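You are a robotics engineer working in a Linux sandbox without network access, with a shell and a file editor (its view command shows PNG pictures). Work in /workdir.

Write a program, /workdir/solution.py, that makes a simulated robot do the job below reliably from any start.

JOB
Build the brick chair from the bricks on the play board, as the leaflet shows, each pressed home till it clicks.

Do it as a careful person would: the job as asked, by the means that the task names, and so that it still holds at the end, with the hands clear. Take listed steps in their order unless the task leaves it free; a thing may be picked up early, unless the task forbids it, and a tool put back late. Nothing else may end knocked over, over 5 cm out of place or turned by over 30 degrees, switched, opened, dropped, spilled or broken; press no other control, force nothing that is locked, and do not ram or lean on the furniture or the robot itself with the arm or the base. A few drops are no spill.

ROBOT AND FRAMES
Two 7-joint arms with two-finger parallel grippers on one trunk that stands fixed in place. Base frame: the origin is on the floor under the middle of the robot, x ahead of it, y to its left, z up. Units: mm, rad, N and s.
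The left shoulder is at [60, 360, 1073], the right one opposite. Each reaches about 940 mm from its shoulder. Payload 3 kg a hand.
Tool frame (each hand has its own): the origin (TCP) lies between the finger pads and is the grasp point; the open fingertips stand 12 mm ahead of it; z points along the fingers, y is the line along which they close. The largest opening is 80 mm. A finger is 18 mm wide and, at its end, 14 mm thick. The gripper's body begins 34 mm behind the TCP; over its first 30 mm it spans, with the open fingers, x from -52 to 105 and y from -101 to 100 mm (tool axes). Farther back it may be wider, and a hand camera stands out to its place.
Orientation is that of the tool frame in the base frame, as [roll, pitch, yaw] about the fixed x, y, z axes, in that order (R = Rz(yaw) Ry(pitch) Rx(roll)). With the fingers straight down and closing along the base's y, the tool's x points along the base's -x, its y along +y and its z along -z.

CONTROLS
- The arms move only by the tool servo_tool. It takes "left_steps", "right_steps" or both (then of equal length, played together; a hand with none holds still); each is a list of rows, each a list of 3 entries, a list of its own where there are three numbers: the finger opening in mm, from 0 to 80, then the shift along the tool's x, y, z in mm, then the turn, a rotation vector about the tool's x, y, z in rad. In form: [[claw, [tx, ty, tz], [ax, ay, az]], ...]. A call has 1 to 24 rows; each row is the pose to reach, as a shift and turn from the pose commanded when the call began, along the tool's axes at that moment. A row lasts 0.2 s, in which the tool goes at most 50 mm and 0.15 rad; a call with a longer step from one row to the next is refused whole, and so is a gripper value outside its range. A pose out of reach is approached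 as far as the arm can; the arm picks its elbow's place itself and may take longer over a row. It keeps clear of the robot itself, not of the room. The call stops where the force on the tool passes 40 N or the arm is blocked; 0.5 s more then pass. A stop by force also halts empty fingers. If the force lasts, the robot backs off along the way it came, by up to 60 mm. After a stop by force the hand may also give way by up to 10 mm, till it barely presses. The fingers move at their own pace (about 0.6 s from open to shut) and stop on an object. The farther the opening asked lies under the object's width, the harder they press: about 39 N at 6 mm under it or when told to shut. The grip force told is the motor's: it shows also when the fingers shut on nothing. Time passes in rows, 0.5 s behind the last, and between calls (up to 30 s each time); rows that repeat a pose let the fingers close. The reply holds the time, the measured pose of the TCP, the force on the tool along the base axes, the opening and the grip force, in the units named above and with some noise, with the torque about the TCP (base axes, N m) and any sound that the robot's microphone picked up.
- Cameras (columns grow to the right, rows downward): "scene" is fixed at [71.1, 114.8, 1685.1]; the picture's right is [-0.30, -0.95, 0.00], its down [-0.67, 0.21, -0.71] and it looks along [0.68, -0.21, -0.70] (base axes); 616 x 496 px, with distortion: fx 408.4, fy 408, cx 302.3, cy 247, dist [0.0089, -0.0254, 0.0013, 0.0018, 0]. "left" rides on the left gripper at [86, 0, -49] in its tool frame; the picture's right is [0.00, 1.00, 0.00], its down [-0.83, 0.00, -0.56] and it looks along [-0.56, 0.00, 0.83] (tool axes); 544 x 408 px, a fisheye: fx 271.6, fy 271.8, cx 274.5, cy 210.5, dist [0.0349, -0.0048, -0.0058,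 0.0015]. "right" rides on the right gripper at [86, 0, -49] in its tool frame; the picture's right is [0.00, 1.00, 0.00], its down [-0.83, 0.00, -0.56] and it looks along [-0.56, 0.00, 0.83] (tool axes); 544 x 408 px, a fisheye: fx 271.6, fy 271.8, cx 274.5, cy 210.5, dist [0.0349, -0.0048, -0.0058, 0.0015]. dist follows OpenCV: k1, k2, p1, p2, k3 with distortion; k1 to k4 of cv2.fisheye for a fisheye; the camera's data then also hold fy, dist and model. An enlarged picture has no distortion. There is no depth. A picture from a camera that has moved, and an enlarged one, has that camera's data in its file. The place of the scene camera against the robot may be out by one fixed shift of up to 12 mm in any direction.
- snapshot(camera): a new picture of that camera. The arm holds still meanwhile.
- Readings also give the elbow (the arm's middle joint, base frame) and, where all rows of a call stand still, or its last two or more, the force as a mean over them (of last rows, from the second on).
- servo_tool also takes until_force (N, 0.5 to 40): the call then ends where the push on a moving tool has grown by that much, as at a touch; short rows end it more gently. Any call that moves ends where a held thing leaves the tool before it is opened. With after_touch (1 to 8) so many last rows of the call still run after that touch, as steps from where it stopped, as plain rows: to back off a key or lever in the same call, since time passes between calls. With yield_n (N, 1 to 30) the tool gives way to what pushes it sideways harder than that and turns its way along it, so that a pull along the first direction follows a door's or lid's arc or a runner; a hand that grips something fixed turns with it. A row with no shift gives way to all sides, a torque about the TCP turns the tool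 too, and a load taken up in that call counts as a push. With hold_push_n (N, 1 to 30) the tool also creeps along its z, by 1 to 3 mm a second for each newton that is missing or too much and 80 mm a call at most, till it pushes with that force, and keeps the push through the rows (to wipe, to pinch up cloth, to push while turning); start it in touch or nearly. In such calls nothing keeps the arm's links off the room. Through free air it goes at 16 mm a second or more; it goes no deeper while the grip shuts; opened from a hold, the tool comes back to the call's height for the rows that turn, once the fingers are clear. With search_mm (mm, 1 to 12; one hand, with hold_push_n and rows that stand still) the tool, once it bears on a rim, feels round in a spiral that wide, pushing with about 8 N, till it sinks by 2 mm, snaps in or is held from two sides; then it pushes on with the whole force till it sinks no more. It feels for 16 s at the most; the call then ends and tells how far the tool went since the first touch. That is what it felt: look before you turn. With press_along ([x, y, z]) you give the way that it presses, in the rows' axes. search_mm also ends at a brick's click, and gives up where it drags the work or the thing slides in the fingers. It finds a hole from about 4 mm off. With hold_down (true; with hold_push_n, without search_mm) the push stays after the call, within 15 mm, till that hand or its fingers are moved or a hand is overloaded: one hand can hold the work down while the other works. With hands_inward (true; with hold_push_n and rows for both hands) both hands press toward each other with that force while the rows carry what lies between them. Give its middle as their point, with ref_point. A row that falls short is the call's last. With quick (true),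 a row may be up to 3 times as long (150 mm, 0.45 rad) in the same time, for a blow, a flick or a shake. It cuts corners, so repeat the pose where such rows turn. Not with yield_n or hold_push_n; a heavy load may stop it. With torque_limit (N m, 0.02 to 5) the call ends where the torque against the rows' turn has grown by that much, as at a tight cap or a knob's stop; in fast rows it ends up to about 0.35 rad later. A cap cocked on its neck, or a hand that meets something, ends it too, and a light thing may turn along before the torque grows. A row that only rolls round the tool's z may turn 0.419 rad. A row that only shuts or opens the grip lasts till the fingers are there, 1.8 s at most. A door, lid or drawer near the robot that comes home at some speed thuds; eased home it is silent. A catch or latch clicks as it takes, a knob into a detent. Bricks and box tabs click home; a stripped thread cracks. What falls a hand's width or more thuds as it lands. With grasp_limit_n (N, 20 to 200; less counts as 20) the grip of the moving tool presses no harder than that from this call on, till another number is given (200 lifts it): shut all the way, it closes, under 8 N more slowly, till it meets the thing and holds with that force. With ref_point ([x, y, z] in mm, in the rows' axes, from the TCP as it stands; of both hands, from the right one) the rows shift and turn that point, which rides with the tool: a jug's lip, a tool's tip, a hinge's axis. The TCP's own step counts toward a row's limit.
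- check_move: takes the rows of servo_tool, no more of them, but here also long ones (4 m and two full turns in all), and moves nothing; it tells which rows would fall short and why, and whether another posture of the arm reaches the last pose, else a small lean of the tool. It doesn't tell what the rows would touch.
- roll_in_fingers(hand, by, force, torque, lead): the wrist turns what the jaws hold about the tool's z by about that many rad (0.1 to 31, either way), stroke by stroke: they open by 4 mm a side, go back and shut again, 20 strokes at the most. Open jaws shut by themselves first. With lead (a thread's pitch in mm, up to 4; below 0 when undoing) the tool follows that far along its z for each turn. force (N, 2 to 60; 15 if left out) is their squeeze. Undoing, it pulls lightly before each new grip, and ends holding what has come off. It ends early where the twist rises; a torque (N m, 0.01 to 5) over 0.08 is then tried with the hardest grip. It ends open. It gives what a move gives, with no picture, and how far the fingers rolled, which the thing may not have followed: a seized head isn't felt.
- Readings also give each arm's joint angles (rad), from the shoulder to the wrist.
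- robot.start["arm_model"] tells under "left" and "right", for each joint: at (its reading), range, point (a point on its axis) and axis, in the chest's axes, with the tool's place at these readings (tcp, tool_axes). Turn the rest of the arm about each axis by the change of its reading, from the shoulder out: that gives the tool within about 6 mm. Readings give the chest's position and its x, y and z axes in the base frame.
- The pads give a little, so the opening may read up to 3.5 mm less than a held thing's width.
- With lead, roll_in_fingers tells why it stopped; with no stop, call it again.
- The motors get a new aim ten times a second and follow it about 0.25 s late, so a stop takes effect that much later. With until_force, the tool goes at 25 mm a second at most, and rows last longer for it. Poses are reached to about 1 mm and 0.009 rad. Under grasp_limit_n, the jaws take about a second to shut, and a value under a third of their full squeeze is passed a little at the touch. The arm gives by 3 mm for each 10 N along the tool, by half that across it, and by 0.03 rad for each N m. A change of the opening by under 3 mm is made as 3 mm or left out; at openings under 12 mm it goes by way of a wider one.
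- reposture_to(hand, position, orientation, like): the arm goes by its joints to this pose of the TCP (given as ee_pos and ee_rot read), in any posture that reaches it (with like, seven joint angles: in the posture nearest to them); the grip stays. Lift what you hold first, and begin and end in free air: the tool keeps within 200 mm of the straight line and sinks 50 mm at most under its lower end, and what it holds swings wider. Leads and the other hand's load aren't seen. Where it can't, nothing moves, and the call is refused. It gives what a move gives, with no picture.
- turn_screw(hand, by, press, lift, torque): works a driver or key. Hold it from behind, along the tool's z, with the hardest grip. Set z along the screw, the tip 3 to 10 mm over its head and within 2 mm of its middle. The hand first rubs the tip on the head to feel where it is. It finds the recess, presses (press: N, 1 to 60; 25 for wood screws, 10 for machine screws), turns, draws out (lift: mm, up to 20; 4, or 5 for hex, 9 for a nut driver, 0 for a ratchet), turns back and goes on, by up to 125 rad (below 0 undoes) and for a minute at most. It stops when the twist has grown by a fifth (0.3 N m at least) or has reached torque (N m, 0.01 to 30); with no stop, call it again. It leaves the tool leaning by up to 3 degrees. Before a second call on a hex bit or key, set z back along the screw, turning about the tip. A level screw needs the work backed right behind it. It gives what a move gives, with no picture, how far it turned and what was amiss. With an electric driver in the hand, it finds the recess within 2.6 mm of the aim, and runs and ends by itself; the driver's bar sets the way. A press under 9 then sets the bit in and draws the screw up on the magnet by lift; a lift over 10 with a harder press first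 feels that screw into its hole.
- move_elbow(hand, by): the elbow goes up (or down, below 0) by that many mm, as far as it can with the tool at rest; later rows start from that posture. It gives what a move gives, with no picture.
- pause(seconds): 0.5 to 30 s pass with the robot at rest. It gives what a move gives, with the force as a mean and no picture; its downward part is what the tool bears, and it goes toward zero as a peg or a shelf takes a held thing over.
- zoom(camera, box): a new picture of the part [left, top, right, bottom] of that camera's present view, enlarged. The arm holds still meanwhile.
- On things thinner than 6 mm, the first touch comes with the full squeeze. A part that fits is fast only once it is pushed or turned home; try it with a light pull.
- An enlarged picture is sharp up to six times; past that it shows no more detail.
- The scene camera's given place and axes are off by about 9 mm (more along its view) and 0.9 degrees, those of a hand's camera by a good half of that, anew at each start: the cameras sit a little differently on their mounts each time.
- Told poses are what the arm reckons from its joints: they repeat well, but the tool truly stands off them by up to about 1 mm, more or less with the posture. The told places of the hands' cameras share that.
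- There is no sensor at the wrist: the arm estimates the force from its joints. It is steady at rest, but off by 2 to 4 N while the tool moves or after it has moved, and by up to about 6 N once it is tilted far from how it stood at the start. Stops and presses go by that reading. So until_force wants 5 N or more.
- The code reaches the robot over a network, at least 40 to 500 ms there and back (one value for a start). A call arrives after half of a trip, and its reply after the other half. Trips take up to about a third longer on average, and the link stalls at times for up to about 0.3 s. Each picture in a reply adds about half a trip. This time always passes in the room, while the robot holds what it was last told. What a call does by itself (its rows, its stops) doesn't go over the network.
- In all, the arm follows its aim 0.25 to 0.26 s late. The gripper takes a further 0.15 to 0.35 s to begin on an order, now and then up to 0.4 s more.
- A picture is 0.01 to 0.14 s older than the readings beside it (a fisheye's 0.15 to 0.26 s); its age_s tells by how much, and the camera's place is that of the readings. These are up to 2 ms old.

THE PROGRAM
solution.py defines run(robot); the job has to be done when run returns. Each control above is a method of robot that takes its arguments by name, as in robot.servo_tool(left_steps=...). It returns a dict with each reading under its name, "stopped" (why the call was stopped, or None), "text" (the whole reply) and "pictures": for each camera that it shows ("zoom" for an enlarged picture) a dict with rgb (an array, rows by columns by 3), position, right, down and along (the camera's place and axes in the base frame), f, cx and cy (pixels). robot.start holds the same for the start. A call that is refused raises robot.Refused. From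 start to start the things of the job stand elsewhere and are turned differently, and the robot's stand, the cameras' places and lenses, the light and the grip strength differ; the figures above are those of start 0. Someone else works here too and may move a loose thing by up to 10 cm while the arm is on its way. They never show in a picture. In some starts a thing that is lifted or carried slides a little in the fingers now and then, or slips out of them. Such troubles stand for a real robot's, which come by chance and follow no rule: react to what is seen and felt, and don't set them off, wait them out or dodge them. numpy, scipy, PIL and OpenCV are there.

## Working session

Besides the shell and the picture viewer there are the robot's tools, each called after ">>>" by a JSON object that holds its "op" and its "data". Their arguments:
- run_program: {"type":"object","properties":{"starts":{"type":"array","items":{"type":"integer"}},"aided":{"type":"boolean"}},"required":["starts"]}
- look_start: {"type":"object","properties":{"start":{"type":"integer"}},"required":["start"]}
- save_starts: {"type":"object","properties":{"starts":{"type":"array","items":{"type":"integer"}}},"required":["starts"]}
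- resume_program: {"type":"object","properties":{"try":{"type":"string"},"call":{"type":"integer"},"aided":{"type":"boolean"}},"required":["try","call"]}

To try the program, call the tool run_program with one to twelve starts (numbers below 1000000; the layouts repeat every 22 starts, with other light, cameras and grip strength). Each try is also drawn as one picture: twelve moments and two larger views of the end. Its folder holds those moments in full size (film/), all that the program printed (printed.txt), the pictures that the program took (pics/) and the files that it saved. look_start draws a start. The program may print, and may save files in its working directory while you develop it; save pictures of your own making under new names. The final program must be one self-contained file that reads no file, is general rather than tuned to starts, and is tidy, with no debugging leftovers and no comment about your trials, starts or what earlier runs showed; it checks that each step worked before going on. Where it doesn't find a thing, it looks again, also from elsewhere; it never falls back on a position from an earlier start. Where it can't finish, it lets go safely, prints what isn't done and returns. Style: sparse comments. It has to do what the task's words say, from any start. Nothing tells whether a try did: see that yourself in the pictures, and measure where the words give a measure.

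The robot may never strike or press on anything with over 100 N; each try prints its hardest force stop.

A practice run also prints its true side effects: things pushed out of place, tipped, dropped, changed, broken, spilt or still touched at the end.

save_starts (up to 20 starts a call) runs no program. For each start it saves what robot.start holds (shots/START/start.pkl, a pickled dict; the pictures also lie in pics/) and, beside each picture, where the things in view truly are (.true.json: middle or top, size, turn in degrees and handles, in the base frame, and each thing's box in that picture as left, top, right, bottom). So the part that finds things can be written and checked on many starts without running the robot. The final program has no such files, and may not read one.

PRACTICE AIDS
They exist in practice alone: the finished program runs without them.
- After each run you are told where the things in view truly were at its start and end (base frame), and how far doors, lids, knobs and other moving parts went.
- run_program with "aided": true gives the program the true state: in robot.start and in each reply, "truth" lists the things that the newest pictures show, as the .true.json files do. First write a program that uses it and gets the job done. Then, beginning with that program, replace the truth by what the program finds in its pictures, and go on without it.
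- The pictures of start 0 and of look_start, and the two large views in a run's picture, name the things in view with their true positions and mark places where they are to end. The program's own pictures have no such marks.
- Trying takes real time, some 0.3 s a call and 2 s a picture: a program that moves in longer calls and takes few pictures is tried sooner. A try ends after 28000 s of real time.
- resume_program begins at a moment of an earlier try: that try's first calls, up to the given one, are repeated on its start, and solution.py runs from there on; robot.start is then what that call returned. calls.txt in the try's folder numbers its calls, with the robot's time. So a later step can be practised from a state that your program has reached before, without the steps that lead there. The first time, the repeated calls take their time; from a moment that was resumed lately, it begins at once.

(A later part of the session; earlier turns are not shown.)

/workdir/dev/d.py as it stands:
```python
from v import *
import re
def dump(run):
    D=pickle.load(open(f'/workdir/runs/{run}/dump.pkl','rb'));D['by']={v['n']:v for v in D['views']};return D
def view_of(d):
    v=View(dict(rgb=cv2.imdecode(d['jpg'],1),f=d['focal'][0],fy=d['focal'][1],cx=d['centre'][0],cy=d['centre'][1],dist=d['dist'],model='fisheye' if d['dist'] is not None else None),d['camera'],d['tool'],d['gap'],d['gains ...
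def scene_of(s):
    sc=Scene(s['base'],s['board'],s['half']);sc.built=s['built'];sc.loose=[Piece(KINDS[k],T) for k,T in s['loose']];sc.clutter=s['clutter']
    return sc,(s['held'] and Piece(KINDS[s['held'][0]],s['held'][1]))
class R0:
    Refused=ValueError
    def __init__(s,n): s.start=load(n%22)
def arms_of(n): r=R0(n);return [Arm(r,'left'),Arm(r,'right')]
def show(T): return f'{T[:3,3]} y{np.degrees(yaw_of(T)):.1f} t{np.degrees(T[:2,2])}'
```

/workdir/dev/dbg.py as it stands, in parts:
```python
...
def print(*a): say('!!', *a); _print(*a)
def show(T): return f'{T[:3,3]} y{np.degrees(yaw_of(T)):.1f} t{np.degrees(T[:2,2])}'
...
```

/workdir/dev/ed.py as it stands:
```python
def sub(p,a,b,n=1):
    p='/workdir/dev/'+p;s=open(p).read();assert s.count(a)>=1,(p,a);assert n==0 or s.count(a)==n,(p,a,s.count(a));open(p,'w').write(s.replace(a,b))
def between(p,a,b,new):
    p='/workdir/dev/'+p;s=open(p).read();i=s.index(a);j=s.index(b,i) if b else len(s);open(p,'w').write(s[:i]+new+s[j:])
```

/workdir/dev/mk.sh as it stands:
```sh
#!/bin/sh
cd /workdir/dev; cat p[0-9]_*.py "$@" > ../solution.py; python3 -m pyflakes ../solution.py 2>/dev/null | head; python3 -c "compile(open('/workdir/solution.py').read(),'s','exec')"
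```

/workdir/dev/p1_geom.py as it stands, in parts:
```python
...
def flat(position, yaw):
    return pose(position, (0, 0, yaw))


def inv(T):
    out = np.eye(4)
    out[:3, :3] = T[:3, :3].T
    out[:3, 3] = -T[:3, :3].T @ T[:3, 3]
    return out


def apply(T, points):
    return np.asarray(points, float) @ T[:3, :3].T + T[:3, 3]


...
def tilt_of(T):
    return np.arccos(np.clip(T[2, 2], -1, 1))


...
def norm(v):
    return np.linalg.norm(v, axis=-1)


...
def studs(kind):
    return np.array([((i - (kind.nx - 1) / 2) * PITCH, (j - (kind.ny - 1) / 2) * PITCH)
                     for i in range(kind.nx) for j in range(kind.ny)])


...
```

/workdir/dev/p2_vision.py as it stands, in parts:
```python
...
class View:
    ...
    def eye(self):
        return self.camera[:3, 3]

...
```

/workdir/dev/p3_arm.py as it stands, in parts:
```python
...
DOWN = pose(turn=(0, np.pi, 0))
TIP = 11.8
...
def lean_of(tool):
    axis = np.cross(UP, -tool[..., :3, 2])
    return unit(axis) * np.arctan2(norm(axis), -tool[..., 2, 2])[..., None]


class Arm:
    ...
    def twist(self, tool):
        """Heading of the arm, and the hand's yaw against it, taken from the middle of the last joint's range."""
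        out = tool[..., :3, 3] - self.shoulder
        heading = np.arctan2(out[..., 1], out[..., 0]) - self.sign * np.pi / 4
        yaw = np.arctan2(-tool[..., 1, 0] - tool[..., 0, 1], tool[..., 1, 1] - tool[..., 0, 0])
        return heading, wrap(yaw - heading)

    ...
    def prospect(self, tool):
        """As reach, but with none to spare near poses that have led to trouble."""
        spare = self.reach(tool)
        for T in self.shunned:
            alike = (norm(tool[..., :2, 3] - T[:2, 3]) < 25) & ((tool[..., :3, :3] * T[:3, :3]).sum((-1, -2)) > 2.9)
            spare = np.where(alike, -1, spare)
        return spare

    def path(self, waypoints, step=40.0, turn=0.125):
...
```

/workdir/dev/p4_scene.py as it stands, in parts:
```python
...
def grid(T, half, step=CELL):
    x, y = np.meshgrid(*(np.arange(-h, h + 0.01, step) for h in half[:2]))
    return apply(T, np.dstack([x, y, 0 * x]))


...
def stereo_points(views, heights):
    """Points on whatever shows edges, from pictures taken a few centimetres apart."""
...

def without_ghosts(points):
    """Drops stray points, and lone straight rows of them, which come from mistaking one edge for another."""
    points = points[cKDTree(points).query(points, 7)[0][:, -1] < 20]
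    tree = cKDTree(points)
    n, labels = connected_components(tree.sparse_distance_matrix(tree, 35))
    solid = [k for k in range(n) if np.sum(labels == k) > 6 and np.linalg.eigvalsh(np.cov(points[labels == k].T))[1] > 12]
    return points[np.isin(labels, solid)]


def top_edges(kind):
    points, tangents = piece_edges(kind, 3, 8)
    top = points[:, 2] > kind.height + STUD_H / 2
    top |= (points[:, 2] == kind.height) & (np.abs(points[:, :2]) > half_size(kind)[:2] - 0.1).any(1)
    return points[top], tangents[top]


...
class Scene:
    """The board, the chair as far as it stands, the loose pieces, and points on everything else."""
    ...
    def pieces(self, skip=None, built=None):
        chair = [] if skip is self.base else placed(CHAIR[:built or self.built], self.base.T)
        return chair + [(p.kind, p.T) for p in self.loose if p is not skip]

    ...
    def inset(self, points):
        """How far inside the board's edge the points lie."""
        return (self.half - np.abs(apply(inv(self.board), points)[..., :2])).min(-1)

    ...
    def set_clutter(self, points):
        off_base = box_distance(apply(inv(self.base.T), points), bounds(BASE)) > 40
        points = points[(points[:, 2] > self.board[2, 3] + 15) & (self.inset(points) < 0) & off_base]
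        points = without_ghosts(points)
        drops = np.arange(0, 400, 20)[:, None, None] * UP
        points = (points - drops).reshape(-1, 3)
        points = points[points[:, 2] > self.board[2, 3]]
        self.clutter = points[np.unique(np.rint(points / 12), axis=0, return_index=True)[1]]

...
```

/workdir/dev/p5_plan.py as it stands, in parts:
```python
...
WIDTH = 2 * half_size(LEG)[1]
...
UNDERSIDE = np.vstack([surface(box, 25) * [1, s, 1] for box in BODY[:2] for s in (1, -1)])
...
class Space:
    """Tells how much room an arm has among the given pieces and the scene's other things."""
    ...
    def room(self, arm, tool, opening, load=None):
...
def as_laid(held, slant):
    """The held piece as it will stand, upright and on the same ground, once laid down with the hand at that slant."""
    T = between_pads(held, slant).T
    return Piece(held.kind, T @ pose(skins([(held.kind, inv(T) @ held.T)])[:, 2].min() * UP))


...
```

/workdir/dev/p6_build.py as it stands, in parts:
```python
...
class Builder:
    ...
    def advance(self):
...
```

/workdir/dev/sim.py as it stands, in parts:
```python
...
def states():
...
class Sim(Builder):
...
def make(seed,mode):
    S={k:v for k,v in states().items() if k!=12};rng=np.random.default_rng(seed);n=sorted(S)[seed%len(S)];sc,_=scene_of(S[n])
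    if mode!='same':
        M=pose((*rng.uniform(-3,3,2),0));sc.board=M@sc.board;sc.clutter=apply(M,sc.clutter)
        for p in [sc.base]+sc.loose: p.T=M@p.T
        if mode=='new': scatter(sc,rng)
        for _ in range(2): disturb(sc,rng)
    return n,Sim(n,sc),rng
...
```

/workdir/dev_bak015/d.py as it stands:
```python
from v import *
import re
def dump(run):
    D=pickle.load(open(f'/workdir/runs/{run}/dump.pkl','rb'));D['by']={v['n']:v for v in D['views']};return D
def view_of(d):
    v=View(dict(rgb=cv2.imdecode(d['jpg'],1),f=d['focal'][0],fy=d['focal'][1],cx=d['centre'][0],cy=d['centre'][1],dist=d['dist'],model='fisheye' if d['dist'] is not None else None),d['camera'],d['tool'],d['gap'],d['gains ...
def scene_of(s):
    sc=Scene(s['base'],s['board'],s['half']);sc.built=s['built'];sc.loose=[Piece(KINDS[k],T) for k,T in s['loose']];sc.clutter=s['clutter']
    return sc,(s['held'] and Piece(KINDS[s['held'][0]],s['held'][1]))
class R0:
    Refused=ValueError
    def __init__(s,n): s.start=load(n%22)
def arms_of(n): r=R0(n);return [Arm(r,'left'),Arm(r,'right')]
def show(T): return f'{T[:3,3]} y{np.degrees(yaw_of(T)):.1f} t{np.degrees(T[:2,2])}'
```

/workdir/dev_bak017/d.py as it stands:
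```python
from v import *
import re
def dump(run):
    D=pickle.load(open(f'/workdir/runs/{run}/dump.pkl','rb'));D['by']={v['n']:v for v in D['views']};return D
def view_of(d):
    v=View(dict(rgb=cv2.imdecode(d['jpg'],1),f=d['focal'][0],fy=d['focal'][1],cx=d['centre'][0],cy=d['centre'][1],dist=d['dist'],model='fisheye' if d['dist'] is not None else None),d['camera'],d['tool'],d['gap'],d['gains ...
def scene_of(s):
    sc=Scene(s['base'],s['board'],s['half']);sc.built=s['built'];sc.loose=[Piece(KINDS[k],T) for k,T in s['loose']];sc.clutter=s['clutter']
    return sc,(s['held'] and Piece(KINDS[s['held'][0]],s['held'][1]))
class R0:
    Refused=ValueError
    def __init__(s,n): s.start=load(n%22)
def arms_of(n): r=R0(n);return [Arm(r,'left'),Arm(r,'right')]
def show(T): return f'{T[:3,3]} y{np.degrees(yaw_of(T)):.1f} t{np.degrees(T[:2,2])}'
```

View /workdir/v/a.png

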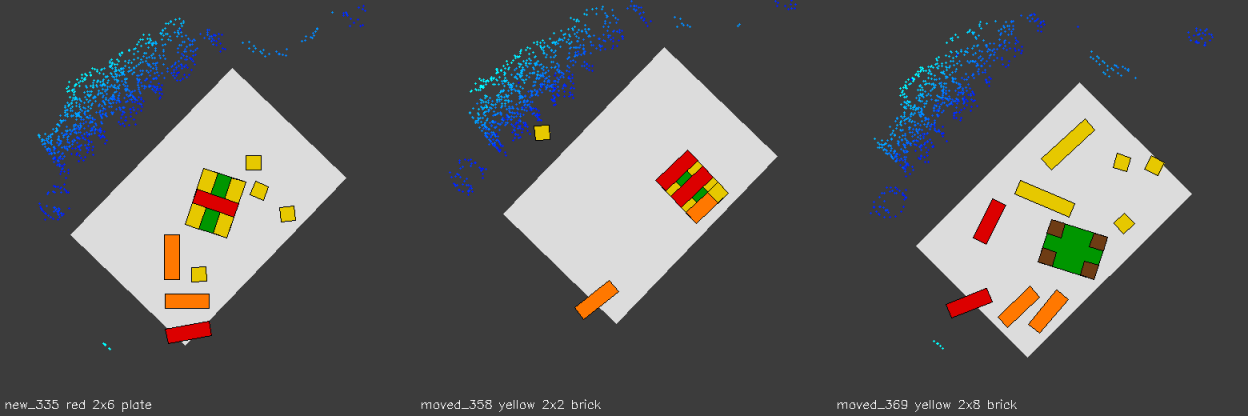

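```bash
cd /workdir/dev; cat > t45.py <<'E'
from sim import *
n,b,rng=make(369,'moved')
op=Builder.pick
def pick(s,g,plan,keep_out=()):
    op(s,g,plan,keep_out)
    if not g.direct: print('pick',g.piece.kind.name,show(g.piece.T),g.arm.side,len(keep_out),'lean',lean_of(s.arm.tool),'twist',s.arm.twist(s.arm.tool)[1],'cost',g.cost,'\nheld',s.held.T.round(2),flush=True)
Sim.pick=pick
try:
    for k in range(40): b.advance()
except Trouble as t: print(t)
pickle.dump((b.scene.base.T,b.held.T),open('/tmp/h.pkl','wb'))
h=b.held
for slant in np.unique(np.minimum(tilt_of(DOWN @ h.T), np.arange(0.1, 0.95, 0.08)))[::-1]:
    l=as_laid(h,slant);print(round(slant,2),apply(inv(l.T),UNDERSIDE)[:,2].min().round(1),apply(inv(l.T),[(x,y,TIP) for x in(-9,9) for y in (-20,20)])[:,2].min().round(1))
E
OMP_NUM_THREADS=1 timeout 400 python t45.py
```

```text
pick yellow 2x2 brick [593.51 336.3  779.41] y-31.4 t[ 0.05 -0.57] left 0 lean [-0.27 -0.18  0.  ] twist 0.2992626871331958 cost 32.29292110806111 
held [[-0.96  0.   -0.3   3.75]
 [ 0.    1.    0.    0.  ]
 [ 0.3   0.   -0.96 18.93]
 [ 0.    0.    0.    1.  ]]
there is no free spot for the yellow 2x2 brick
0.3 19.8 5.3
0.26 25.0 6.2
0.18 35.3 8.0
0.1 45.4 9.7
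```

```bash
cd /workdir/dev; cat >> t45.py <<'E'
sc,arm=b.scene,b.arm
print(b.log,arm.side,sc.board,sc.half,len(b.keep_out),sc.berth)
held=as_laid(h,0.3);space=Space(sc,sc.pieces())
centres = grid(sc.board, sc.half - 25, 15).reshape(-1, 3)
spots = np.array([flat(c, yaw) for c in centres for yaw in np.arange(12) * np.pi / 6])
feet = spots[:, None, :3, 3] + studs(held.kind) @ spots[:, :3, :2].transpose(0, 2, 1)
gaps = cKDTree(np.vstack([space.points, sc.clutter])[:, :2]).query(feet[..., :2])[0].min(1) - 10
tools = spots @ inv(held.T);spare = arm.prospect(tools)
ok=(spare>8)&(sc.inset(feet).min(1)>15)&(gaps>12)
order = np.argsort(norm(tools[:, :3, 3] - arm.tool[:3, 3])+25 * np.abs(arm.twist(tools)[1] - arm.twist(arm.tool)[1]));order=order[ok[order]]
r=np.array([space.room(arm,tools[k],WIDTH+10) for k in order[:1500]]);print(len(order),(r>0).sum(),np.flatnonzero(r>0)[:10],r[:20].round())
E
OMP_NUM_THREADS=1 timeout 400 python t45.py | tail -8
```

```text
0.26 25.0 6.2
0.18 35.3 8.0
0.1 45.4 9.7
['Dg8', '1', '2', '3', '4'] left [[ -0.71  -0.71   0.   654.09]
 [  0.71  -0.71   0.   -29.85]
 [  0.     0.     1.   788.41]
 [  0.     0.     0.     1.  ]] [250.32 170.41] 0 9.0
895 2 [867 881] [-77. -59. -76. -77. -67. -65. -76. -73. -76. -73. -76. -70. -78. -47. -74. -78. -77. -77. -76. -61.]
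```

```bash
cd /workdir/dev; cat > t46.py <<'E'
from sim import *
for n,st in sorted(states().items()):
    c=st['clutter'];t=cKDTree(c[:,:2]);k,l=connected_components(t.sparse_distance_matrix(t,30))
    out=[]
    for j in range(k):
        p=c[l==j]
        if p[:,0].mean()<620 and abs(p[:,1].mean())<480 or p[:,2].max()>1100: out.append((p[:,:2].mean(0).round().astype(int).tolist(),int(p[:,2].min()),int(p[:,2].max()),len(p)))
    if out: print(n,out)
E
OMP_NUM_THREADS=1 timeout 400 python t46.py
```

```text
3 [([445, 372], 802, 802, 1), ([493, 322], 802, 802, 9), ([549, 474], 797, 845, 70), ([602, 219], 790, 950, 18)]
5 [([532, 448], 792, 852, 7)]
7 [([442, -163], 793, 933, 8)]
8 [([447, 368], 805, 805, 2), ([515, 479], 789, 849, 29)]
12 [([388, 234], 790, 1010, 24)]
14 [([537, 456], 803, 803, 6)]
16 [([557, 466], 805, 805, 1)]
46 [([381, 218], 790, 1077, 55)]
53 [([383, 220], 793, 1080, 65)]
54 [([388, 226], 801, 1085, 30)]
55 [([389, 220], 790, 1073, 30)]
63 [([523, 367], 803, 803, 9)]
65 [([552, 473], 789, 849, 73)]
```

```bash
cd /workdir/dev; cat > /tmp/e.py <<'E'
import sys;sys.path.insert(0,'/workdir/dev')
from ed import *
between('p4_scene.py',"def without_ghosts","def top_edges",'''def without_ghosts(points, floor):
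    """Drops stray points, lone straight rows, and what floats high in the air: all come from mistaking one edge for another."""
    points = points[cKDTree(points).query(points, 7)[0][:, -1] < 20]
    tree = cKDTree(points)
    n, labels = connected_components(tree.sparse_distance_matrix(tree, 35))
    solid = [k for k in range(n) if np.sum(labels == k) > 6 and np.linalg.eigvalsh(np.cov(points[labels == k].T))[1] > 12]
    points = points[np.isin(labels, solid)]
    return points[cKDTree(points[points[:, 2] < floor + 190, :2]).query(points[:, :2])[0] < 120]


''')
sub('p4_scene.py',"points = without_ghosts(points)","points = without_ghosts(points, self.board[2, 3])")
E
python /tmp/e.py; ./mk.sh; cat > t47.py <<'E'
from d import *
print(without_ghosts(np.zeros((0,3)),790).shape,without_ghosts(np.random.rand(3,3),790).shape,without_ghosts(np.random.rand(60,3)*30+[0,0,1100],790).shape)
sc=Scene(np.eye(4),np.eye(4),np.array([250,170.]));sc.set_clutter(np.zeros((0,3)));print(sc.clutter.shape)
for run in sys.argv[1:]:
    D=dump(run);sc,_=scene_of([v['state'] for v in D['views'] if v['state']][0])
    W=[view_of(v) for v in D['views'] if v['dist'] is not None and not v['state']]
    pts=[]
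    for k in range(0,len(W)-2,3):
        views=W[k:k+3][::-1];h=views[0].eye[2]
        pts.append(stereo_points(views,h-1/np.linspace(1/(h-sc.base.T[2,3]+40),1/100,70)))
    p=np.vstack(pts);p=p[(p[:,2]>sc.board[2,3]+15)&(sc.inset(p)<0)]
    a,b=without_ghosts(p,1e5),without_ghosts(p,sc.board[2,3]);gone=a[cKDTree(b).query(a)[0]>0]
    print(run,len(W),len(a),len(b),gone.min(0).round() if len(gone) else '',gone.max(0).round() if len(gone) else '','kept top',b[:,2].max().round(),flush=True)
E
cd ..; R=$(ls -d runs/01[67]_start{46,53,54,55} runs/020_start11[0-9] 2>/dev/null | sed 's/runs\///'); cd dev; OMP_NUM_THREADS=1 timeout 560 python t47.py $R
```

```text
(0, 3) (0, 3) (0, 3)
(0, 3)
020_start110 12 2036 2036   kept top 1051.0
020_start111 12 1672 1672   kept top 1034.0
020_start112 12 1494 1494   kept top 1046.0
020_start113 12 1541 1541   kept top 1049.0
020_start114 12 1755 1755   kept top 1041.0
020_start115 12 1122 1122   kept top 1048.0
020_start116 12 815 815   kept top 987.0
020_start117 12 1927 1927   kept top 1047.0
020_start118 12 1757 1757   kept top 1049.0
020_start119 12 1603 1603   kept top 1046.0
```

```bash
cd /workdir; ls -d runs/*_start{46,53,54,55,12,3} 2>/dev/null; R=$(ls runs/01[5-9]_start{46,53,54,55,12}/dump.pkl 2>/dev/null | cut -d/ -f2); cd dev; OMP_NUM_THREADS=1 timeout 560 python t47.py $R
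```

```text
runs/003_start12
runs/014_start3
runs/015_start46
runs/015_start53
runs/015_start54
runs/015_start55
runs/016_start12
runs/016_start3
(0, 3) (0, 3) (0, 3)
(0, 3)
015_start46 12 1792 1792   kept top 1038.0
015_start53 12 1483 1483   kept top 1050.0
015_start54 12 1681 1681   kept top 1038.0
015_start55 12 1537 1537   kept top 1048.0
016_start12 12 1201 1201   kept top 1020.0
```

```bash
cd /workdir; cp dev_bak023/p4_scene.py dev/; cd dev; ./mk.sh; cmp ../solution.py ../runs/023_start5023/solution.py && echo identical
```

```text
identical
```

>>> {"op": "run_program", "data": {"starts": [5027,5028,5029,5030,5031,5032,5033,5034,5035,5036,5037]}}

```text
start 5027: the program ran to its end; ended at 816 s after 605 calls; force stops 1, the hardest at 40 N; side effects: none; picture: runs/024_start5027/film.png
truly, at the start (base frame, mm): green base plate middle [568.0, -105.0, 794.0], turned -46.0 degrees; brown two-by-two brick middle [600.0, 13.0, 801.0], turned 86.0 degrees; brown two-by-two brick middle [596.0, -208.0, 801.0], turned 47.0 degrees; brown two-by-two brick middle [599.0, 230.0, 801.0], turned 168.0 degrees; brown two-by-two brick middle [779.0, -238.0, 801.0], turned 162.0 degrees; yellow two-by-eight brick middle [777.0, -130.0, 801.0], turned 133.0 degrees; yellow two-by-eight brick middle [697.0, 71.0, 801.0], turned -127.0 degrees; red two-by-six building plate middle [555.0, 82.0, 794.0], turned -142.0 degrees; red two-by-six building plate middle [648.0, 174.0, 794.0], turned -136.0 degrees; yellow two-by-two brick middle [517.0, -11.0, 801.0], turned -167.0 degrees; yellow two-by-two brick middle [670.0, -38.0, 801.0], turned 73.0 degrees; orange two-by-six building plate middle [407.0, 0.0, 794.0], turned -46.0 degrees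; yellow two-by-two brick middle [669.0, -237.0, 801.0], turned 119.0 degrees; yellow two-by-two brick middle [712.0, -288.0, 801.0], turned 28.0 degrees; orange two-by-six brick middle [448.0, 39.0, 801.0], turned -47.0 degrees; tennis ball middle [657.0, 282.0, 813.0], turned -44.0 degrees
truly, at the end (base frame, mm): green base plate middle [583.0, -115.0, 794.0], turned -43.0 degrees; brown two-by-two brick middle [573.0, -172.0, 807.0], turned 47.0 degrees; brown two-by-two brick middle [639.0, -102.0, 807.0], turned 47.0 degrees; brown two-by-two brick middle [592.0, -58.0, 807.0], turned 137.0 degrees; brown two-by-two brick middle [526.0, -128.0, 807.0], turned 137.0 degrees; yellow two-by-eight brick middle [559.0, -93.0, 826.0], turned 47.0 degrees; yellow two-by-eight brick middle [606.0, -137.0, 826.0], turned -133.0 degrees; red two-by-six building plate middle [583.0, -115.0, 839.0], turned -43.0 degrees; red two-by-six building plate middle [615.0, -80.0, 839.0], turned -43.0 degrees; yellow two-by-two brick middle [573.0, -172.0, 871.0], turned -133.0 degrees; yellow two-by-two brick middle [527.0, -128.0, 871.0], turned 47.0 degrees; orange two-by-six building plate middle [550.0, -150.0, 858.0], turned -43.0 degrees; yellow two-by-two brick middle [526.0, -128.0, 845.0], turned 47.0 degrees; yellow two-by-two brick middle [573.0, -172.0, 845.0], turned 47.0 degrees; orange two-by-six brick middle [550.0, -150.0, 890.0], turned -43.0 degrees; charging stand middle [460.0, 530.0, 826.0], turned -45.0 degrees
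truly, parts that move: storage box left latch turns from 0 (shut) to 120 (open) degrees: -0 at the start, -0 to -0 on the way, -0 at the end
Trying again: the yellow 2x2 brick is not where it was seen
The chair is built.

start 5028: the program ran to its end; ended at 1056 s after 932 calls; force stops 0; side effects: none; picture: runs/024_start5028/film.png
truly, at the start (base frame, mm): green base plate middle [611.0, -65.0, 794.0], turned -153.0 degrees; brown two-by-two brick middle [548.0, 216.0, 801.0], turned -143.0 degrees; brown two-by-two brick middle [565.0, 78.0, 801.0], turned 7.0 degrees; brown two-by-two brick middle [553.0, 304.0, 796.0], turned 123.0 degrees; brown two-by-two brick middle [887.0, 83.0, 801.0], turned -28.0 degrees; yellow two-by-eight brick middle [838.0, -23.0, 801.0], turned 134.0 degrees; yellow two-by-eight brick middle [690.0, 40.0, 801.0], turned -48.0 degrees; red two-by-six building plate middle [616.0, 239.0, 794.0], turned -66.0 degrees; red two-by-six building plate middle [669.0, 310.0, 794.0], turned -33.0 degrees; yellow two-by-two brick middle [842.0, -129.0, 801.0], turned 65.0 degrees; yellow two-by-two brick middle [438.0, 87.0, 801.0], turned -87.0 degrees; orange two-by-six building plate middle [766.0, 199.0, 794.0], turned -135.0 degrees; yellow two-by-two brick middle [645.0, 147.0, 801.0], turned -125.0 degrees; yellow two-by-two brick middle [748.0, -56.0, 801.0], turned -104.0 degrees; orange two-by-six brick middle [506.0, 138.0, 801.0], turned -46.0 degrees; tennis ball middle [709.0, 383.0, 813.0], turned -39.0 degrees
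truly, at the end (base frame, mm): green base plate middle [643.0, 1.0, 794.0], turned -151.0 degrees; brown two-by-two brick middle [638.0, -57.0, 807.0], turned -151.0 degrees; brown two-by-two brick middle [694.0, -26.0, 807.0], turned 29.0 degrees; brown two-by-two brick middle [648.0, 58.0, 807.0], turned 119.0 degrees; brown two-by-two brick middle [592.0, 27.0, 807.0], turned 29.0 degrees; yellow two-by-eight brick middle [615.0, -15.0, 826.0], turned -61.0 degrees; yellow two-by-eight brick middle [671.0, 16.0, 826.0], turned -61.0 degrees; red two-by-six building plate middle [643.0, 1.0, 839.0], turned -151.0 degrees; red two-by-six building plate middle [620.0, 43.0, 839.0], turned -151.0 degrees; yellow two-by-two brick middle [694.0, -26.0, 871.0], turned 29.0 degrees; yellow two-by-two brick middle [638.0, -57.0, 846.0], turned -61.0 degrees; orange two-by-six building plate middle [666.0, -41.0, 858.0], turned -151.0 degrees; yellow two-by-two brick middle [694.0, -26.0, 846.0], turned -61.0 degrees; yellow two-by-two brick middle [638.0, -57.0, 871.0], turned 119.0 degrees; orange two-by-six brick middle [666.0, -41.0, 890.0], turned -151.0 degrees; charging stand middle [495.0, 636.0, 826.0], turned -45.0 degrees
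truly, parts that move: storage box left latch turns from 0 (shut) to 120 (open) degrees: -0 at the start, -0 to -0 on the way, -0 at the end
Trying again: the yellow 2x2 brick is not home
The chair is built.

start 5029: the program ran to its end; ended at 1213 s after 959 calls; force stops 0; side effects: none; picture: runs/024_start5029/film.png
truly, at the start (base frame, mm): green base plate middle [624.0, -149.0, 794.0], turned 133.0 degrees; brown two-by-two brick middle [714.0, 173.0, 801.0], turned -154.0 degrees; brown two-by-two brick middle [824.0, -163.0, 801.0], turned 9.0 degrees; brown two-by-two brick middle [655.0, 287.0, 792.0], turned -76.0 degrees; brown two-by-two brick middle [865.0, -202.0, 801.0], turned 156.0 degrees; yellow two-by-eight brick middle [794.0, -293.0, 801.0], turned 41.0 degrees; yellow two-by-eight brick middle [622.0, 105.0, 801.0], turned -46.0 degrees; red two-by-six building plate middle [448.0, -21.0, 790.0], turned 128.0 degrees; red two-by-six building plate middle [755.0, 83.0, 794.0], turned 131.0 degrees; yellow two-by-two brick middle [683.0, -255.0, 792.0], turned 148.0 degrees; yellow two-by-two brick middle [692.0, -31.0, 801.0], turned -150.0 degrees; orange two-by-six building plate middle [579.0, -68.0, 794.0], turned 48.0 degrees; yellow two-by-two brick middle [750.0, -226.0, 801.0], turned -66.0 degrees; yellow two-by-two brick middle [802.0, 113.0, 801.0], turned 161.0 degrees; orange two-by-six brick middle [480.0, 59.0, 801.0], turned -52.0 degrees; tennis ball middle [747.0, 337.0, 813.0], turned -44.0 degrees
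truly, at the end (base frame, mm): green base plate middle [739.0, -138.0, 794.0], turned 133.0 degrees; brown two-by-two brick middle [796.0, -128.0, 807.0], turned 133.0 degrees; brown two-by-two brick middle [726.0, -194.0, 807.0], turned 43.0 degrees; brown two-by-two brick middle [752.0, -82.0, 807.0], turned -137.0 degrees; brown two-by-two brick middle [682.0, -148.0, 807.0], turned 43.0 degrees; yellow two-by-eight brick middle [761.0, -161.0, 826.0], turned 43.0 degrees; yellow two-by-eight brick middle [717.0, -115.0, 826.0], turned -137.0 degrees; red two-by-six building plate middle [739.0, -138.0, 839.0], turned 133.0 degrees; red two-by-six building plate middle [774.0, -105.0, 839.0], turned 133.0 degrees; yellow two-by-two brick middle [682.0, -148.0, 846.0], turned 133.0 degrees; yellow two-by-two brick middle [726.0, -194.0, 871.0], turned 133.0 degrees; orange two-by-six building plate middle [704.0, -171.0, 858.0], turned 133.0 degrees; yellow two-by-two brick middle [726.0, -194.0, 846.0], turned -137.0 degrees; yellow two-by-two brick middle [682.0, -148.0, 871.0], turned 133.0 degrees; orange two-by-six brick middle [704.0, -171.0, 890.0], turned -46.0 degrees; charging stand middle [530.0, 530.0, 826.0], turned -45.0 degrees
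truly, parts that move: scale tare button slides from 0 (shut) to 2 (open) mm: -0 at the start, -0 to -0 on the way, -0 at the end; storage box left latch turns from 0 (shut) to 120 (open) degrees: -0 at the start, -0 to -0 on the way, -0 at the end
The chair is built.

start 5030: the program ran to its end; ended at 698 s after 604 calls; force stops 0; side effects: none; picture: runs/024_start5030/film.png
truly, at the start (base frame, mm): green base plate middle [671.0, -42.0, 794.0], turned -44.0 degrees; brown two-by-two brick middle [606.0, 121.0, 801.0], turned 139.0 degrees; brown two-by-two brick middle [732.0, -199.0, 801.0], turned 131.0 degrees; brown two-by-two brick middle [612.0, 267.0, 800.0], turned 6.0 degrees; brown two-by-two brick middle [729.0, 112.0, 801.0], turned 41.0 degrees; yellow two-by-eight brick middle [864.0, -183.0, 801.0], turned 40.0 degrees; yellow two-by-eight brick middle [628.0, 46.0, 801.0], turned 33.0 degrees; red two-by-six building plate middle [628.0, 178.0, 794.0], turned 137.0 degrees; red two-by-six building plate middle [696.0, 204.0, 794.0], turned -19.0 degrees; yellow two-by-two brick middle [520.0, 127.0, 801.0], turned 156.0 degrees; yellow two-by-two brick middle [560.0, 83.0, 801.0], turned -173.0 degrees; orange two-by-six building plate middle [467.0, 39.0, 793.0], turned -76.0 degrees; yellow two-by-two brick middle [785.0, 249.0, 792.0], turned 164.0 degrees; yellow two-by-two brick middle [814.0, 45.0, 801.0], turned 90.0 degrees; orange two-by-six brick middle [821.0, 140.0, 801.0], turned 38.0 degrees; tennis ball middle [747.0, 367.0, 813.0], turned -55.0 degrees
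truly, at the end (base frame, mm): green base plate middle [677.0, -48.0, 794.0], turned -44.0 degrees; brown two-by-two brick middle [621.0, -60.0, 807.0], turned 136.0 degrees; brown two-by-two brick middle [667.0, -105.0, 807.0], turned 136.0 degrees; brown two-by-two brick middle [688.0, 9.0, 807.0], turned 46.0 degrees; brown two-by-two brick middle [734.0, -36.0, 807.0], turned 46.0 degrees; yellow two-by-eight brick middle [654.0, -26.0, 826.0], turned 46.0 degrees; yellow two-by-eight brick middle [700.0, -70.0, 826.0], turned 46.0 degrees; red two-by-six building plate middle [711.0, -14.0, 839.0], turned 136.0 degrees; red two-by-six building plate middle [677.0, -48.0, 839.0], turned -44.0 degrees; yellow two-by-two brick middle [621.0, -60.0, 846.0], turned 136.0 degrees; yellow two-by-two brick middle [667.0, -105.0, 846.0], turned 136.0 degrees; orange two-by-six building plate middle [644.0, -82.0, 858.0], turned -44.0 degrees; yellow two-by-two brick middle [667.0, -105.0, 871.0], turned 136.0 degrees; yellow two-by-two brick middle [621.0, -60.0, 871.0], turned -134.0 degrees; orange two-by-six brick middle [644.0, -83.0, 891.0], turned 136.0 degrees; charging stand middle [530.0, 601.0, 826.0], turned -45.0 degrees
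truly, parts that move: scale tare button slides from 0 (shut) to 2 (open) mm: -0 at the start, -0 to -0 on the way, -0 at the end; storage box left latch turns from 0 (shut) to 120 (open) degrees: -0 at the start, -0 to -0 on the way, -0 at the end
The chair is built.

start 5031: the program ran to its end; ended at 864 s after 715 calls; force stops 0; side effects: none; picture: runs/024_start5031/film.png
truly, at the start (base frame, mm): green base plate middle [641.0, 76.0, 794.0], turned -92.0 degrees; brown two-by-two brick middle [636.0, 352.0, 801.0], turned 131.0 degrees; brown two-by-two brick middle [816.0, 215.0, 801.0], turned 74.0 degrees; brown two-by-two brick middle [523.0, 285.0, 797.0], turned -135.0 degrees; brown two-by-two brick middle [815.0, -41.0, 801.0], turned 25.0 degrees; yellow two-by-eight brick middle [864.0, 22.0, 801.0], turned 133.0 degrees; yellow two-by-eight brick middle [713.0, 170.0, 801.0], turned 133.0 degrees; red two-by-six building plate middle [466.0, 146.0, 794.0], turned -73.0 degrees; red two-by-six building plate middle [775.0, 314.0, 791.0], turned 136.0 degrees; yellow two-by-two brick middle [697.0, -122.0, 797.0], turned 104.0 degrees; yellow two-by-two brick middle [628.0, 253.0, 801.0], turned -25.0 degrees; orange two-by-six building plate middle [687.0, -48.0, 794.0], turned -136.0 degrees; yellow two-by-two brick middle [884.0, 86.0, 801.0], turned -118.0 degrees; yellow two-by-two brick middle [757.0, -93.0, 801.0], turned -144.0 degrees; orange two-by-six brick middle [534.0, 187.0, 801.0], turned -46.0 degrees; tennis ball middle [737.0, 477.0, 813.0], turned -35.0 degrees
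truly, at the end (base frame, mm): green base plate middle [652.0, 75.0, 794.0], turned -91.0 degrees; brown two-by-two brick middle [700.0, 42.0, 807.0], turned 89.0 degrees; brown two-by-two brick middle [701.0, 106.0, 807.0], turned -1.0 degrees; brown two-by-two brick middle [605.0, 108.0, 807.0], turned 179.0 degrees; brown two-by-two brick middle [604.0, 44.0, 807.0], turned 89.0 degrees; yellow two-by-eight brick middle [652.0, 43.0, 826.0], turned 179.0 degrees; yellow two-by-eight brick middle [653.0, 107.0, 826.0], turned 179.0 degrees; red two-by-six building plate middle [653.0, 75.0, 839.0], turned -91.0 degrees; red two-by-six building plate middle [605.0, 76.0, 839.0], turned 89.0 degrees; yellow two-by-two brick middle [700.0, 42.0, 871.0], turned 89.0 degrees; yellow two-by-two brick middle [701.0, 106.0, 845.0], turned -1.0 degrees; orange two-by-six building plate middle [701.0, 74.0, 858.0], turned -91.0 degrees; yellow two-by-two brick middle [700.0, 42.0, 846.0], turned -91.0 degrees; yellow two-by-two brick middle [701.0, 106.0, 871.0], turned -91.0 degrees; orange two-by-six brick middle [701.0, 74.0, 890.0], turned -91.0 degrees
The chair is built.

start 5032: the program ran to its end; ended at 745 s after 652 calls; force stops 0; side effects: none; picture: runs/024_start5032/film.png
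truly, at the start (base frame, mm): green base plate middle [655.0, -21.0, 794.0], turned -44.0 degrees; brown two-by-two brick middle [742.0, 250.0, 801.0], turned 113.0 degrees; brown two-by-two brick middle [813.0, -174.0, 801.0], turned -91.0 degrees; brown two-by-two brick middle [648.0, 93.0, 801.0], turned -86.0 degrees; brown two-by-two brick middle [748.0, -231.0, 798.0], turned 15.0 degrees; yellow two-by-eight brick middle [865.0, -40.0, 801.0], turned 134.0 degrees; yellow two-by-eight brick middle [712.0, 105.0, 801.0], turned 134.0 degrees; red two-by-six building plate middle [652.0, 231.0, 794.0], turned 111.0 degrees; red two-by-six building plate middle [817.0, 179.0, 794.0], turned 174.0 degrees; yellow two-by-two brick middle [889.0, -154.0, 798.0], turned -16.0 degrees; yellow two-by-two brick middle [448.0, 149.0, 797.0], turned -2.0 degrees; orange two-by-six building plate middle [468.0, 66.0, 794.0], turned 16.0 degrees; yellow two-by-two brick middle [640.0, 342.0, 797.0], turned 46.0 degrees; yellow two-by-two brick middle [831.0, -111.0, 801.0], turned 27.0 degrees; orange two-by-six brick middle [532.0, 119.0, 801.0], turned -45.0 degrees; tennis ball middle [717.0, 380.0, 813.0], turned -25.0 degrees
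truly, at the end (base frame, mm): green base plate middle [664.0, -26.0, 794.0], turned -43.0 degrees; brown two-by-two brick middle [673.0, 31.0, 807.0], turned 137.0 degrees; brown two-by-two brick middle [608.0, -39.0, 807.0], turned -133.0 degrees; brown two-by-two brick middle [655.0, -83.0, 807.0], turned -133.0 degrees; brown two-by-two brick middle [720.0, -13.0, 807.0], turned 47.0 degrees; yellow two-by-eight brick middle [687.0, -48.0, 826.0], turned -133.0 degrees; yellow two-by-eight brick middle [640.0, -4.0, 826.0], turned 47.0 degrees; red two-by-six building plate middle [664.0, -26.0, 839.0], turned 137.0 degrees; red two-by-six building plate middle [697.0, 9.0, 839.0], turned 137.0 degrees; yellow two-by-two brick middle [655.0, -83.0, 846.0], turned -43.0 degrees; yellow two-by-two brick middle [655.0, -83.0, 871.0], turned -43.0 degrees; orange two-by-six building plate middle [631.0, -61.0, 858.0], turned 137.0 degrees; yellow two-by-two brick middle [608.0, -39.0, 871.0], turned -43.0 degrees; yellow two-by-two brick middle [608.0, -39.0, 845.0], turned 47.0 degrees; orange two-by-six brick middle [631.0, -61.0, 890.0], turned -43.0 degrees; charging stand middle [530.0, 601.0, 826.0], turned -45.0 degrees
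truly, parts that move: storage box left latch turns from 0 (shut) to 120 (open) degrees: -0 at the start, -0 to -0 on the way, -0 at the end
The chair is built.

start 5033: the program ran to its end; ended at 648 s after 572 calls; force stops 0; side effects: none; picture: runs/024_start5033/film.png
truly, at the start (base frame, mm): green base plate middle [579.0, -25.0, 794.0], turned -48.0 degrees; brown two-by-two brick middle [599.0, 330.0, 801.0], turned 41.0 degrees; brown two-by-two brick middle [604.0, -121.0, 801.0], turned -22.0 degrees; brown two-by-two brick middle [371.0, 56.0, 792.0], turned 144.0 degrees; brown two-by-two brick middle [658.0, 40.0, 801.0], turned 66.0 degrees; yellow two-by-eight brick middle [787.0, -56.0, 801.0], turned 131.0 degrees; yellow two-by-eight brick middle [751.0, 161.0, 801.0], turned -114.0 degrees; red two-by-six building plate middle [486.0, 227.0, 794.0], turned -71.0 degrees; red two-by-six building plate middle [674.0, 236.0, 794.0], turned -135.0 degrees; yellow two-by-two brick middle [753.0, -106.0, 801.0], turned -154.0 degrees; yellow two-by-two brick middle [563.0, 103.0, 801.0], turned -135.0 degrees; orange two-by-six building plate middle [420.0, 85.0, 794.0], turned -48.0 degrees; yellow two-by-two brick middle [721.0, -195.0, 801.0], turned 136.0 degrees; yellow two-by-two brick middle [786.0, -162.0, 801.0], turned 1.0 degrees; orange two-by-six brick middle [463.0, 122.0, 801.0], turned -49.0 degrees; tennis ball middle [701.0, 371.0, 813.0], turned -53.0 degrees
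truly, at the end (base frame, mm): green base plate middle [586.0, -28.0, 794.0], turned -48.0 degrees; brown two-by-two brick middle [600.0, 27.0, 807.0], turned -48.0 degrees; brown two-by-two brick middle [643.0, -20.0, 807.0], turned -48.0 degrees; brown two-by-two brick middle [529.0, -37.0, 807.0], turned 132.0 degrees; brown two-by-two brick middle [572.0, -84.0, 807.0], turned 42.0 degrees; yellow two-by-eight brick middle [565.0, -5.0, 826.0], turned 42.0 degrees; yellow two-by-eight brick middle [608.0, -52.0, 826.0], turned -138.0 degrees; red two-by-six building plate middle [586.0, -28.0, 839.0], turned -48.0 degrees; red two-by-six building plate middle [622.0, 4.0, 839.0], turned 132.0 degrees; yellow two-by-two brick middle [529.0, -37.0, 846.0], turned -138.0 degrees; yellow two-by-two brick middle [572.0, -84.0, 846.0], turned 132.0 degrees; orange two-by-six building plate middle [551.0, -61.0, 858.0], turned -48.0 degrees; yellow two-by-two brick middle [572.0, -84.0, 871.0], turned 132.0 degrees; yellow two-by-two brick middle [529.0, -37.0, 871.0], turned -48.0 degrees; orange two-by-six brick middle [551.0, -61.0, 890.0], turned -48.0 degrees; charging stand middle [459.0, 601.0, 826.0], turned -45.0 degrees
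truly, parts that move: storage box left latch turns from 0 (shut) to 120 (open) degrees: -0 at the start, -0 to -0 on the way, -0 at the end
Trying again: the yellow 2x8 brick is no longer between the fingers
The chair is built.

start 5034: the program ran to its end; ended at 1009 s after 741 calls; force stops 0; side effects: none; picture: runs/024_start5034/film.png
truly, at the start (base frame, mm): green base plate middle [664.0, 74.0, 794.0], turned 142.0 degrees; brown two-by-two brick middle [422.0, 182.0, 801.0], turned -52.0 degrees; brown two-by-two brick middle [774.0, -32.0, 801.0], turned -83.0 degrees; brown two-by-two brick middle [767.0, 200.0, 801.0], turned 75.0 degrees; brown two-by-two brick middle [846.0, -49.0, 801.0], turned -16.0 degrees; yellow two-by-eight brick middle [900.0, 133.0, 801.0], turned -116.0 degrees; yellow two-by-eight brick middle [696.0, 179.0, 801.0], turned 136.0 degrees; red two-by-six building plate middle [619.0, 326.0, 794.0], turned 35.0 degrees; red two-by-six building plate middle [726.0, 292.0, 794.0], turned -131.0 degrees; yellow two-by-two brick middle [653.0, -59.0, 801.0], turned 166.0 degrees; yellow two-by-two brick middle [579.0, 235.0, 801.0], turned -149.0 degrees; orange two-by-six building plate middle [471.0, 116.0, 794.0], turned 72.0 degrees; yellow two-by-two brick middle [877.0, 9.0, 801.0], turned -10.0 degrees; yellow two-by-two brick middle [787.0, -105.0, 801.0], turned -131.0 degrees; orange two-by-six brick middle [516.0, 189.0, 801.0], turned -44.0 degrees; play board middle [706.0, 122.0, 784.0], turned -43.0 degrees
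truly, at the end (base frame, mm): green base plate middle [675.0, 67.0, 794.0], turned 143.0 degrees; brown two-by-two brick middle [621.0, 48.0, 807.0], turned -37.0 degrees; brown two-by-two brick middle [729.0, 86.0, 807.0], turned -127.0 degrees; brown two-by-two brick middle [672.0, 9.0, 807.0], turned 53.0 degrees; brown two-by-two brick middle [678.0, 125.0, 807.0], turned -37.0 degrees; yellow two-by-eight brick middle [649.0, 86.0, 826.0], turned -127.0 degrees; yellow two-by-eight brick middle [701.0, 48.0, 826.0], turned 53.0 degrees; red two-by-six building plate middle [704.0, 105.0, 839.0], turned -37.0 degrees; red two-by-six building plate middle [675.0, 67.0, 839.0], turned -37.0 degrees; yellow two-by-two brick middle [672.0, 9.0, 871.0], turned -127.0 degrees; yellow two-by-two brick middle [672.0, 9.0, 845.0], turned 143.0 degrees; orange two-by-six building plate middle [646.0, 28.0, 858.0], turned 143.0 degrees; yellow two-by-two brick middle [621.0, 48.0, 871.0], turned 143.0 degrees; yellow two-by-two brick middle [621.0, 48.0, 846.0], turned -127.0 degrees; orange two-by-six brick middle [647.0, 28.0, 890.0], turned -37.0 degrees
truly, parts that move: storage box left latch turns from 0 (shut) to 120 (open) degrees: -0 at the start, -0 to -0 on the way, -0 at the end
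The chair is built.

start 5035: the program ran to its end; ended at 884 s after 688 calls; force stops 0; side effects: none; picture: runs/024_start5035/film.png
truly, at the start (base frame, mm): green base plate middle [907.0, -64.0, 794.0], turned 164.0 degrees; brown two-by-two brick middle [623.0, -54.0, 801.0], turned -148.0 degrees; brown two-by-two brick middle [810.0, 95.0, 801.0], turned 17.0 degrees; brown two-by-two brick middle [627.0, 190.0, 792.0], turned -43.0 degrees; brown two-by-two brick middle [815.0, -234.0, 801.0], turned -108.0 degrees; yellow two-by-eight brick middle [867.0, -324.0, 798.0], turned -152.0 degrees; yellow two-by-eight brick middle [749.0, -7.0, 801.0], turned 133.0 degrees; red two-by-six building plate middle [651.0, 89.0, 794.0], turned 136.0 degrees; red two-by-six building plate middle [742.0, 85.0, 794.0], turned 129.0 degrees; yellow two-by-two brick middle [627.0, 32.0, 801.0], turned -53.0 degrees; yellow two-by-two brick middle [682.0, -76.0, 801.0], turned 148.0 degrees; orange two-by-six building plate middle [528.0, -29.0, 794.0], turned -46.0 degrees; yellow two-by-two brick middle [740.0, 161.0, 801.0], turned -142.0 degrees; yellow two-by-two brick middle [735.0, -245.0, 801.0], turned -34.0 degrees; orange two-by-six brick middle [641.0, -166.0, 801.0], turned 143.0 degrees; charging stand middle [566.0, 495.0, 826.0], turned -45.0 degrees
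truly, at the end (base frame, mm): green base plate middle [756.0, -129.0, 794.0], turned 159.0 degrees; brown two-by-two brick middle [710.0, -162.0, 807.0], turned 159.0 degrees; brown two-by-two brick middle [743.0, -73.0, 807.0], turned 69.0 degrees; brown two-by-two brick middle [803.0, -95.0, 807.0], turned -21.0 degrees; brown two-by-two brick middle [770.0, -185.0, 807.0], turned -111.0 degrees; yellow two-by-eight brick middle [727.0, -117.0, 826.0], turned -111.0 degrees; yellow two-by-eight brick middle [786.0, -140.0, 826.0], turned -111.0 degrees; red two-by-six building plate middle [756.0, -129.0, 839.0], turned -21.0 degrees; red two-by-six building plate middle [773.0, -84.0, 839.0], turned 159.0 degrees; yellow two-by-two brick middle [770.0, -185.0, 846.0], turned -21.0 degrees; yellow two-by-two brick middle [710.0, -162.0, 871.0], turned -110.0 degrees; orange two-by-six building plate middle [740.0, -174.0, 858.0], turned 159.0 degrees; yellow two-by-two brick middle [770.0, -185.0, 871.0], turned 159.0 degrees; yellow two-by-two brick middle [710.0, -162.0, 845.0], turned -21.0 degrees; orange two-by-six brick middle [740.0, -174.0, 890.0], turned -21.0 degrees; charging stand middle [566.0, 495.0, 826.0], turned -45.0 degrees
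truly, parts that move: scale tare button slides from 0 (shut) to 2 (open) mm: -0 at the start, -0 to -0 on the way, -0 at the end
Trying again: the orange 2x6 plate lies less handy than it seemed
Trying again: the yellow 2x2 brick is not where it was seen
The chair is built.

start 5036: the program ran to its end; ended at 771 s after 625 calls; force stops 0; side effects: none; picture: runs/024_start5036/film.png
truly, at the start (base frame, mm): green base plate middle [641.0, -152.0, 794.0], turned 54.0 degrees; brown two-by-two brick middle [580.0, 131.0, 801.0], turned 46.0 degrees; brown two-by-two brick middle [531.0, -42.0, 801.0], turned -70.0 degrees; brown two-by-two brick middle [733.0, -57.0, 801.0], turned 52.0 degrees; brown two-by-two brick middle [752.0, -132.0, 801.0], turned -140.0 degrees; yellow two-by-eight brick middle [825.0, -126.0, 801.0], turned 130.0 degrees; yellow two-by-eight brick middle [640.0, 254.0, 801.0], turned -45.0 degrees; red two-by-six building plate middle [768.0, 164.0, 792.0], turned 17.0 degrees; red two-by-six building plate middle [701.0, 101.0, 794.0], turned -37.0 degrees; yellow two-by-two brick middle [808.0, -183.0, 801.0], turned 43.0 degrees; yellow two-by-two brick middle [665.0, 25.0, 801.0], turned -68.0 degrees; orange two-by-six building plate middle [411.0, 37.0, 794.0], turned 135.0 degrees; yellow two-by-two brick middle [762.0, 9.0, 801.0], turned 116.0 degrees; yellow two-by-two brick middle [709.0, -254.0, 801.0], turned 71.0 degrees; orange two-by-six brick middle [475.0, 85.0, 801.0], turned -71.0 degrees; tennis ball middle [691.0, 304.0, 813.0], turned -48.0 degrees
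truly, at the end (base frame, mm): green base plate middle [655.0, -136.0, 794.0], turned 56.0 degrees; brown two-by-two brick middle [597.0, -135.0, 807.0], turned 56.0 degrees; brown two-by-two brick middle [634.0, -83.0, 807.0], turned -124.0 degrees; brown two-by-two brick middle [677.0, -190.0, 807.0], turned 56.0 degrees; brown two-by-two brick middle [713.0, -137.0, 807.0], turned -124.0 degrees; yellow two-by-eight brick middle [637.0, -163.0, 826.0], turned -34.0 degrees; yellow two-by-eight brick middle [673.0, -110.0, 826.0], turned 146.0 degrees; red two-by-six building plate middle [616.0, -109.0, 839.0], turned -124.0 degrees; red two-by-six building plate middle [655.0, -136.0, 839.0], turned -124.0 degrees; yellow two-by-two brick middle [713.0, -137.0, 846.0], turned -34.0 degrees; yellow two-by-two brick middle [677.0, -190.0, 846.0], turned -125.0 degrees; orange two-by-six building plate middle [695.0, -163.0, 858.0], turned 55.0 degrees; yellow two-by-two brick middle [713.0, -137.0, 871.0], turned 146.0 degrees; yellow two-by-two brick middle [677.0, -190.0, 871.0], turned -34.0 degrees; orange two-by-six brick middle [695.0, -163.0, 890.0], turned -124.0 degrees; charging stand middle [495.0, 566.0, 826.0], turned -45.0 degrees
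Trying again: the brown 2x2 brick is not where it was seen
Trying again: the yellow 2x8 brick lies less handy than it seemed
The chair is built.

start 5037: the program ran to its end; ended at 809 s after 702 calls; force stops 0; side effects: none; picture: runs/024_start5037/film.png
truly, at the start (base frame, mm): green base plate middle [655.0, -167.0, 794.0], turned -45.0 degrees; brown two-by-two brick middle [785.0, 102.0, 797.0], turned -95.0 degrees; brown two-by-two brick middle [689.0, -333.0, 796.0], turned 130.0 degrees; brown two-by-two brick middle [815.0, 36.0, 801.0], turned 10.0 degrees; brown two-by-two brick middle [777.0, -363.0, 801.0], turned 32.0 degrees; yellow two-by-eight brick middle [874.0, -100.0, 801.0], turned 31.0 degrees; yellow two-by-eight brick middle [713.0, -42.0, 801.0], turned 133.0 degrees; red two-by-six building plate middle [597.0, 125.0, 794.0], turned -135.0 degrees; red two-by-six building plate middle [675.0, 88.0, 794.0], turned 26.0 degrees; yellow two-by-two brick middle [837.0, -325.0, 801.0], turned -40.0 degrees; yellow two-by-two brick middle [784.0, -29.0, 801.0], turned 141.0 degrees; orange two-by-six building plate middle [455.0, -90.0, 792.0], turned 97.0 degrees; yellow two-by-two brick middle [623.0, -61.0, 801.0], turned -16.0 degrees; yellow two-by-two brick middle [671.0, -271.0, 801.0], turned -31.0 degrees; orange two-by-six brick middle [534.0, -25.0, 801.0], turned -46.0 degrees; tennis ball middle [731.0, 226.0, 813.0], turned -39.0 degrees
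truly, at the end (base frame, mm): green base plate middle [668.0, -162.0, 794.0], turned -46.0 degrees; brown two-by-two brick middle [679.0, -106.0, 807.0], turned 134.0 degrees; brown two-by-two brick middle [611.0, -173.0, 807.0], turned 134.0 degrees; brown two-by-two brick middle [724.0, -151.0, 807.0], turned -46.0 degrees; brown two-by-two brick middle [656.0, -219.0, 807.0], turned 44.0 degrees; yellow two-by-eight brick middle [645.0, -139.0, 826.0], turned 44.0 degrees; yellow two-by-eight brick middle [690.0, -185.0, 826.0], turned 44.0 degrees; red two-by-six building plate middle [702.0, -129.0, 839.0], turned -46.0 degrees; red two-by-six building plate middle [668.0, -162.0, 839.0], turned 134.0 degrees; yellow two-by-two brick middle [656.0, -219.0, 846.0], turned -46.0 degrees; yellow two-by-two brick middle [611.0, -173.0, 846.0], turned 44.0 degrees; orange two-by-six building plate middle [633.0, -196.0, 858.0], turned 134.0 degrees; yellow two-by-two brick middle [611.0, -173.0, 871.0], turned -46.0 degrees; yellow two-by-two brick middle [656.0, -219.0, 871.0], turned -136.0 degrees; orange two-by-six brick middle [633.0, -196.0, 890.0], turned -46.0 degrees; charging stand middle [530.0, 460.0, 826.0], turned -45.0 degrees
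truly, parts that move: scale tare button slides from 0 (shut) to 2 (open) mm: -0 at the start, -0 to -0 on the way, -0 at the end
Trying again: the yellow 2x8 brick is not where it was seen
Trying again: the fingers did not get round the yellow 2x2 brick
The chair is built.
```

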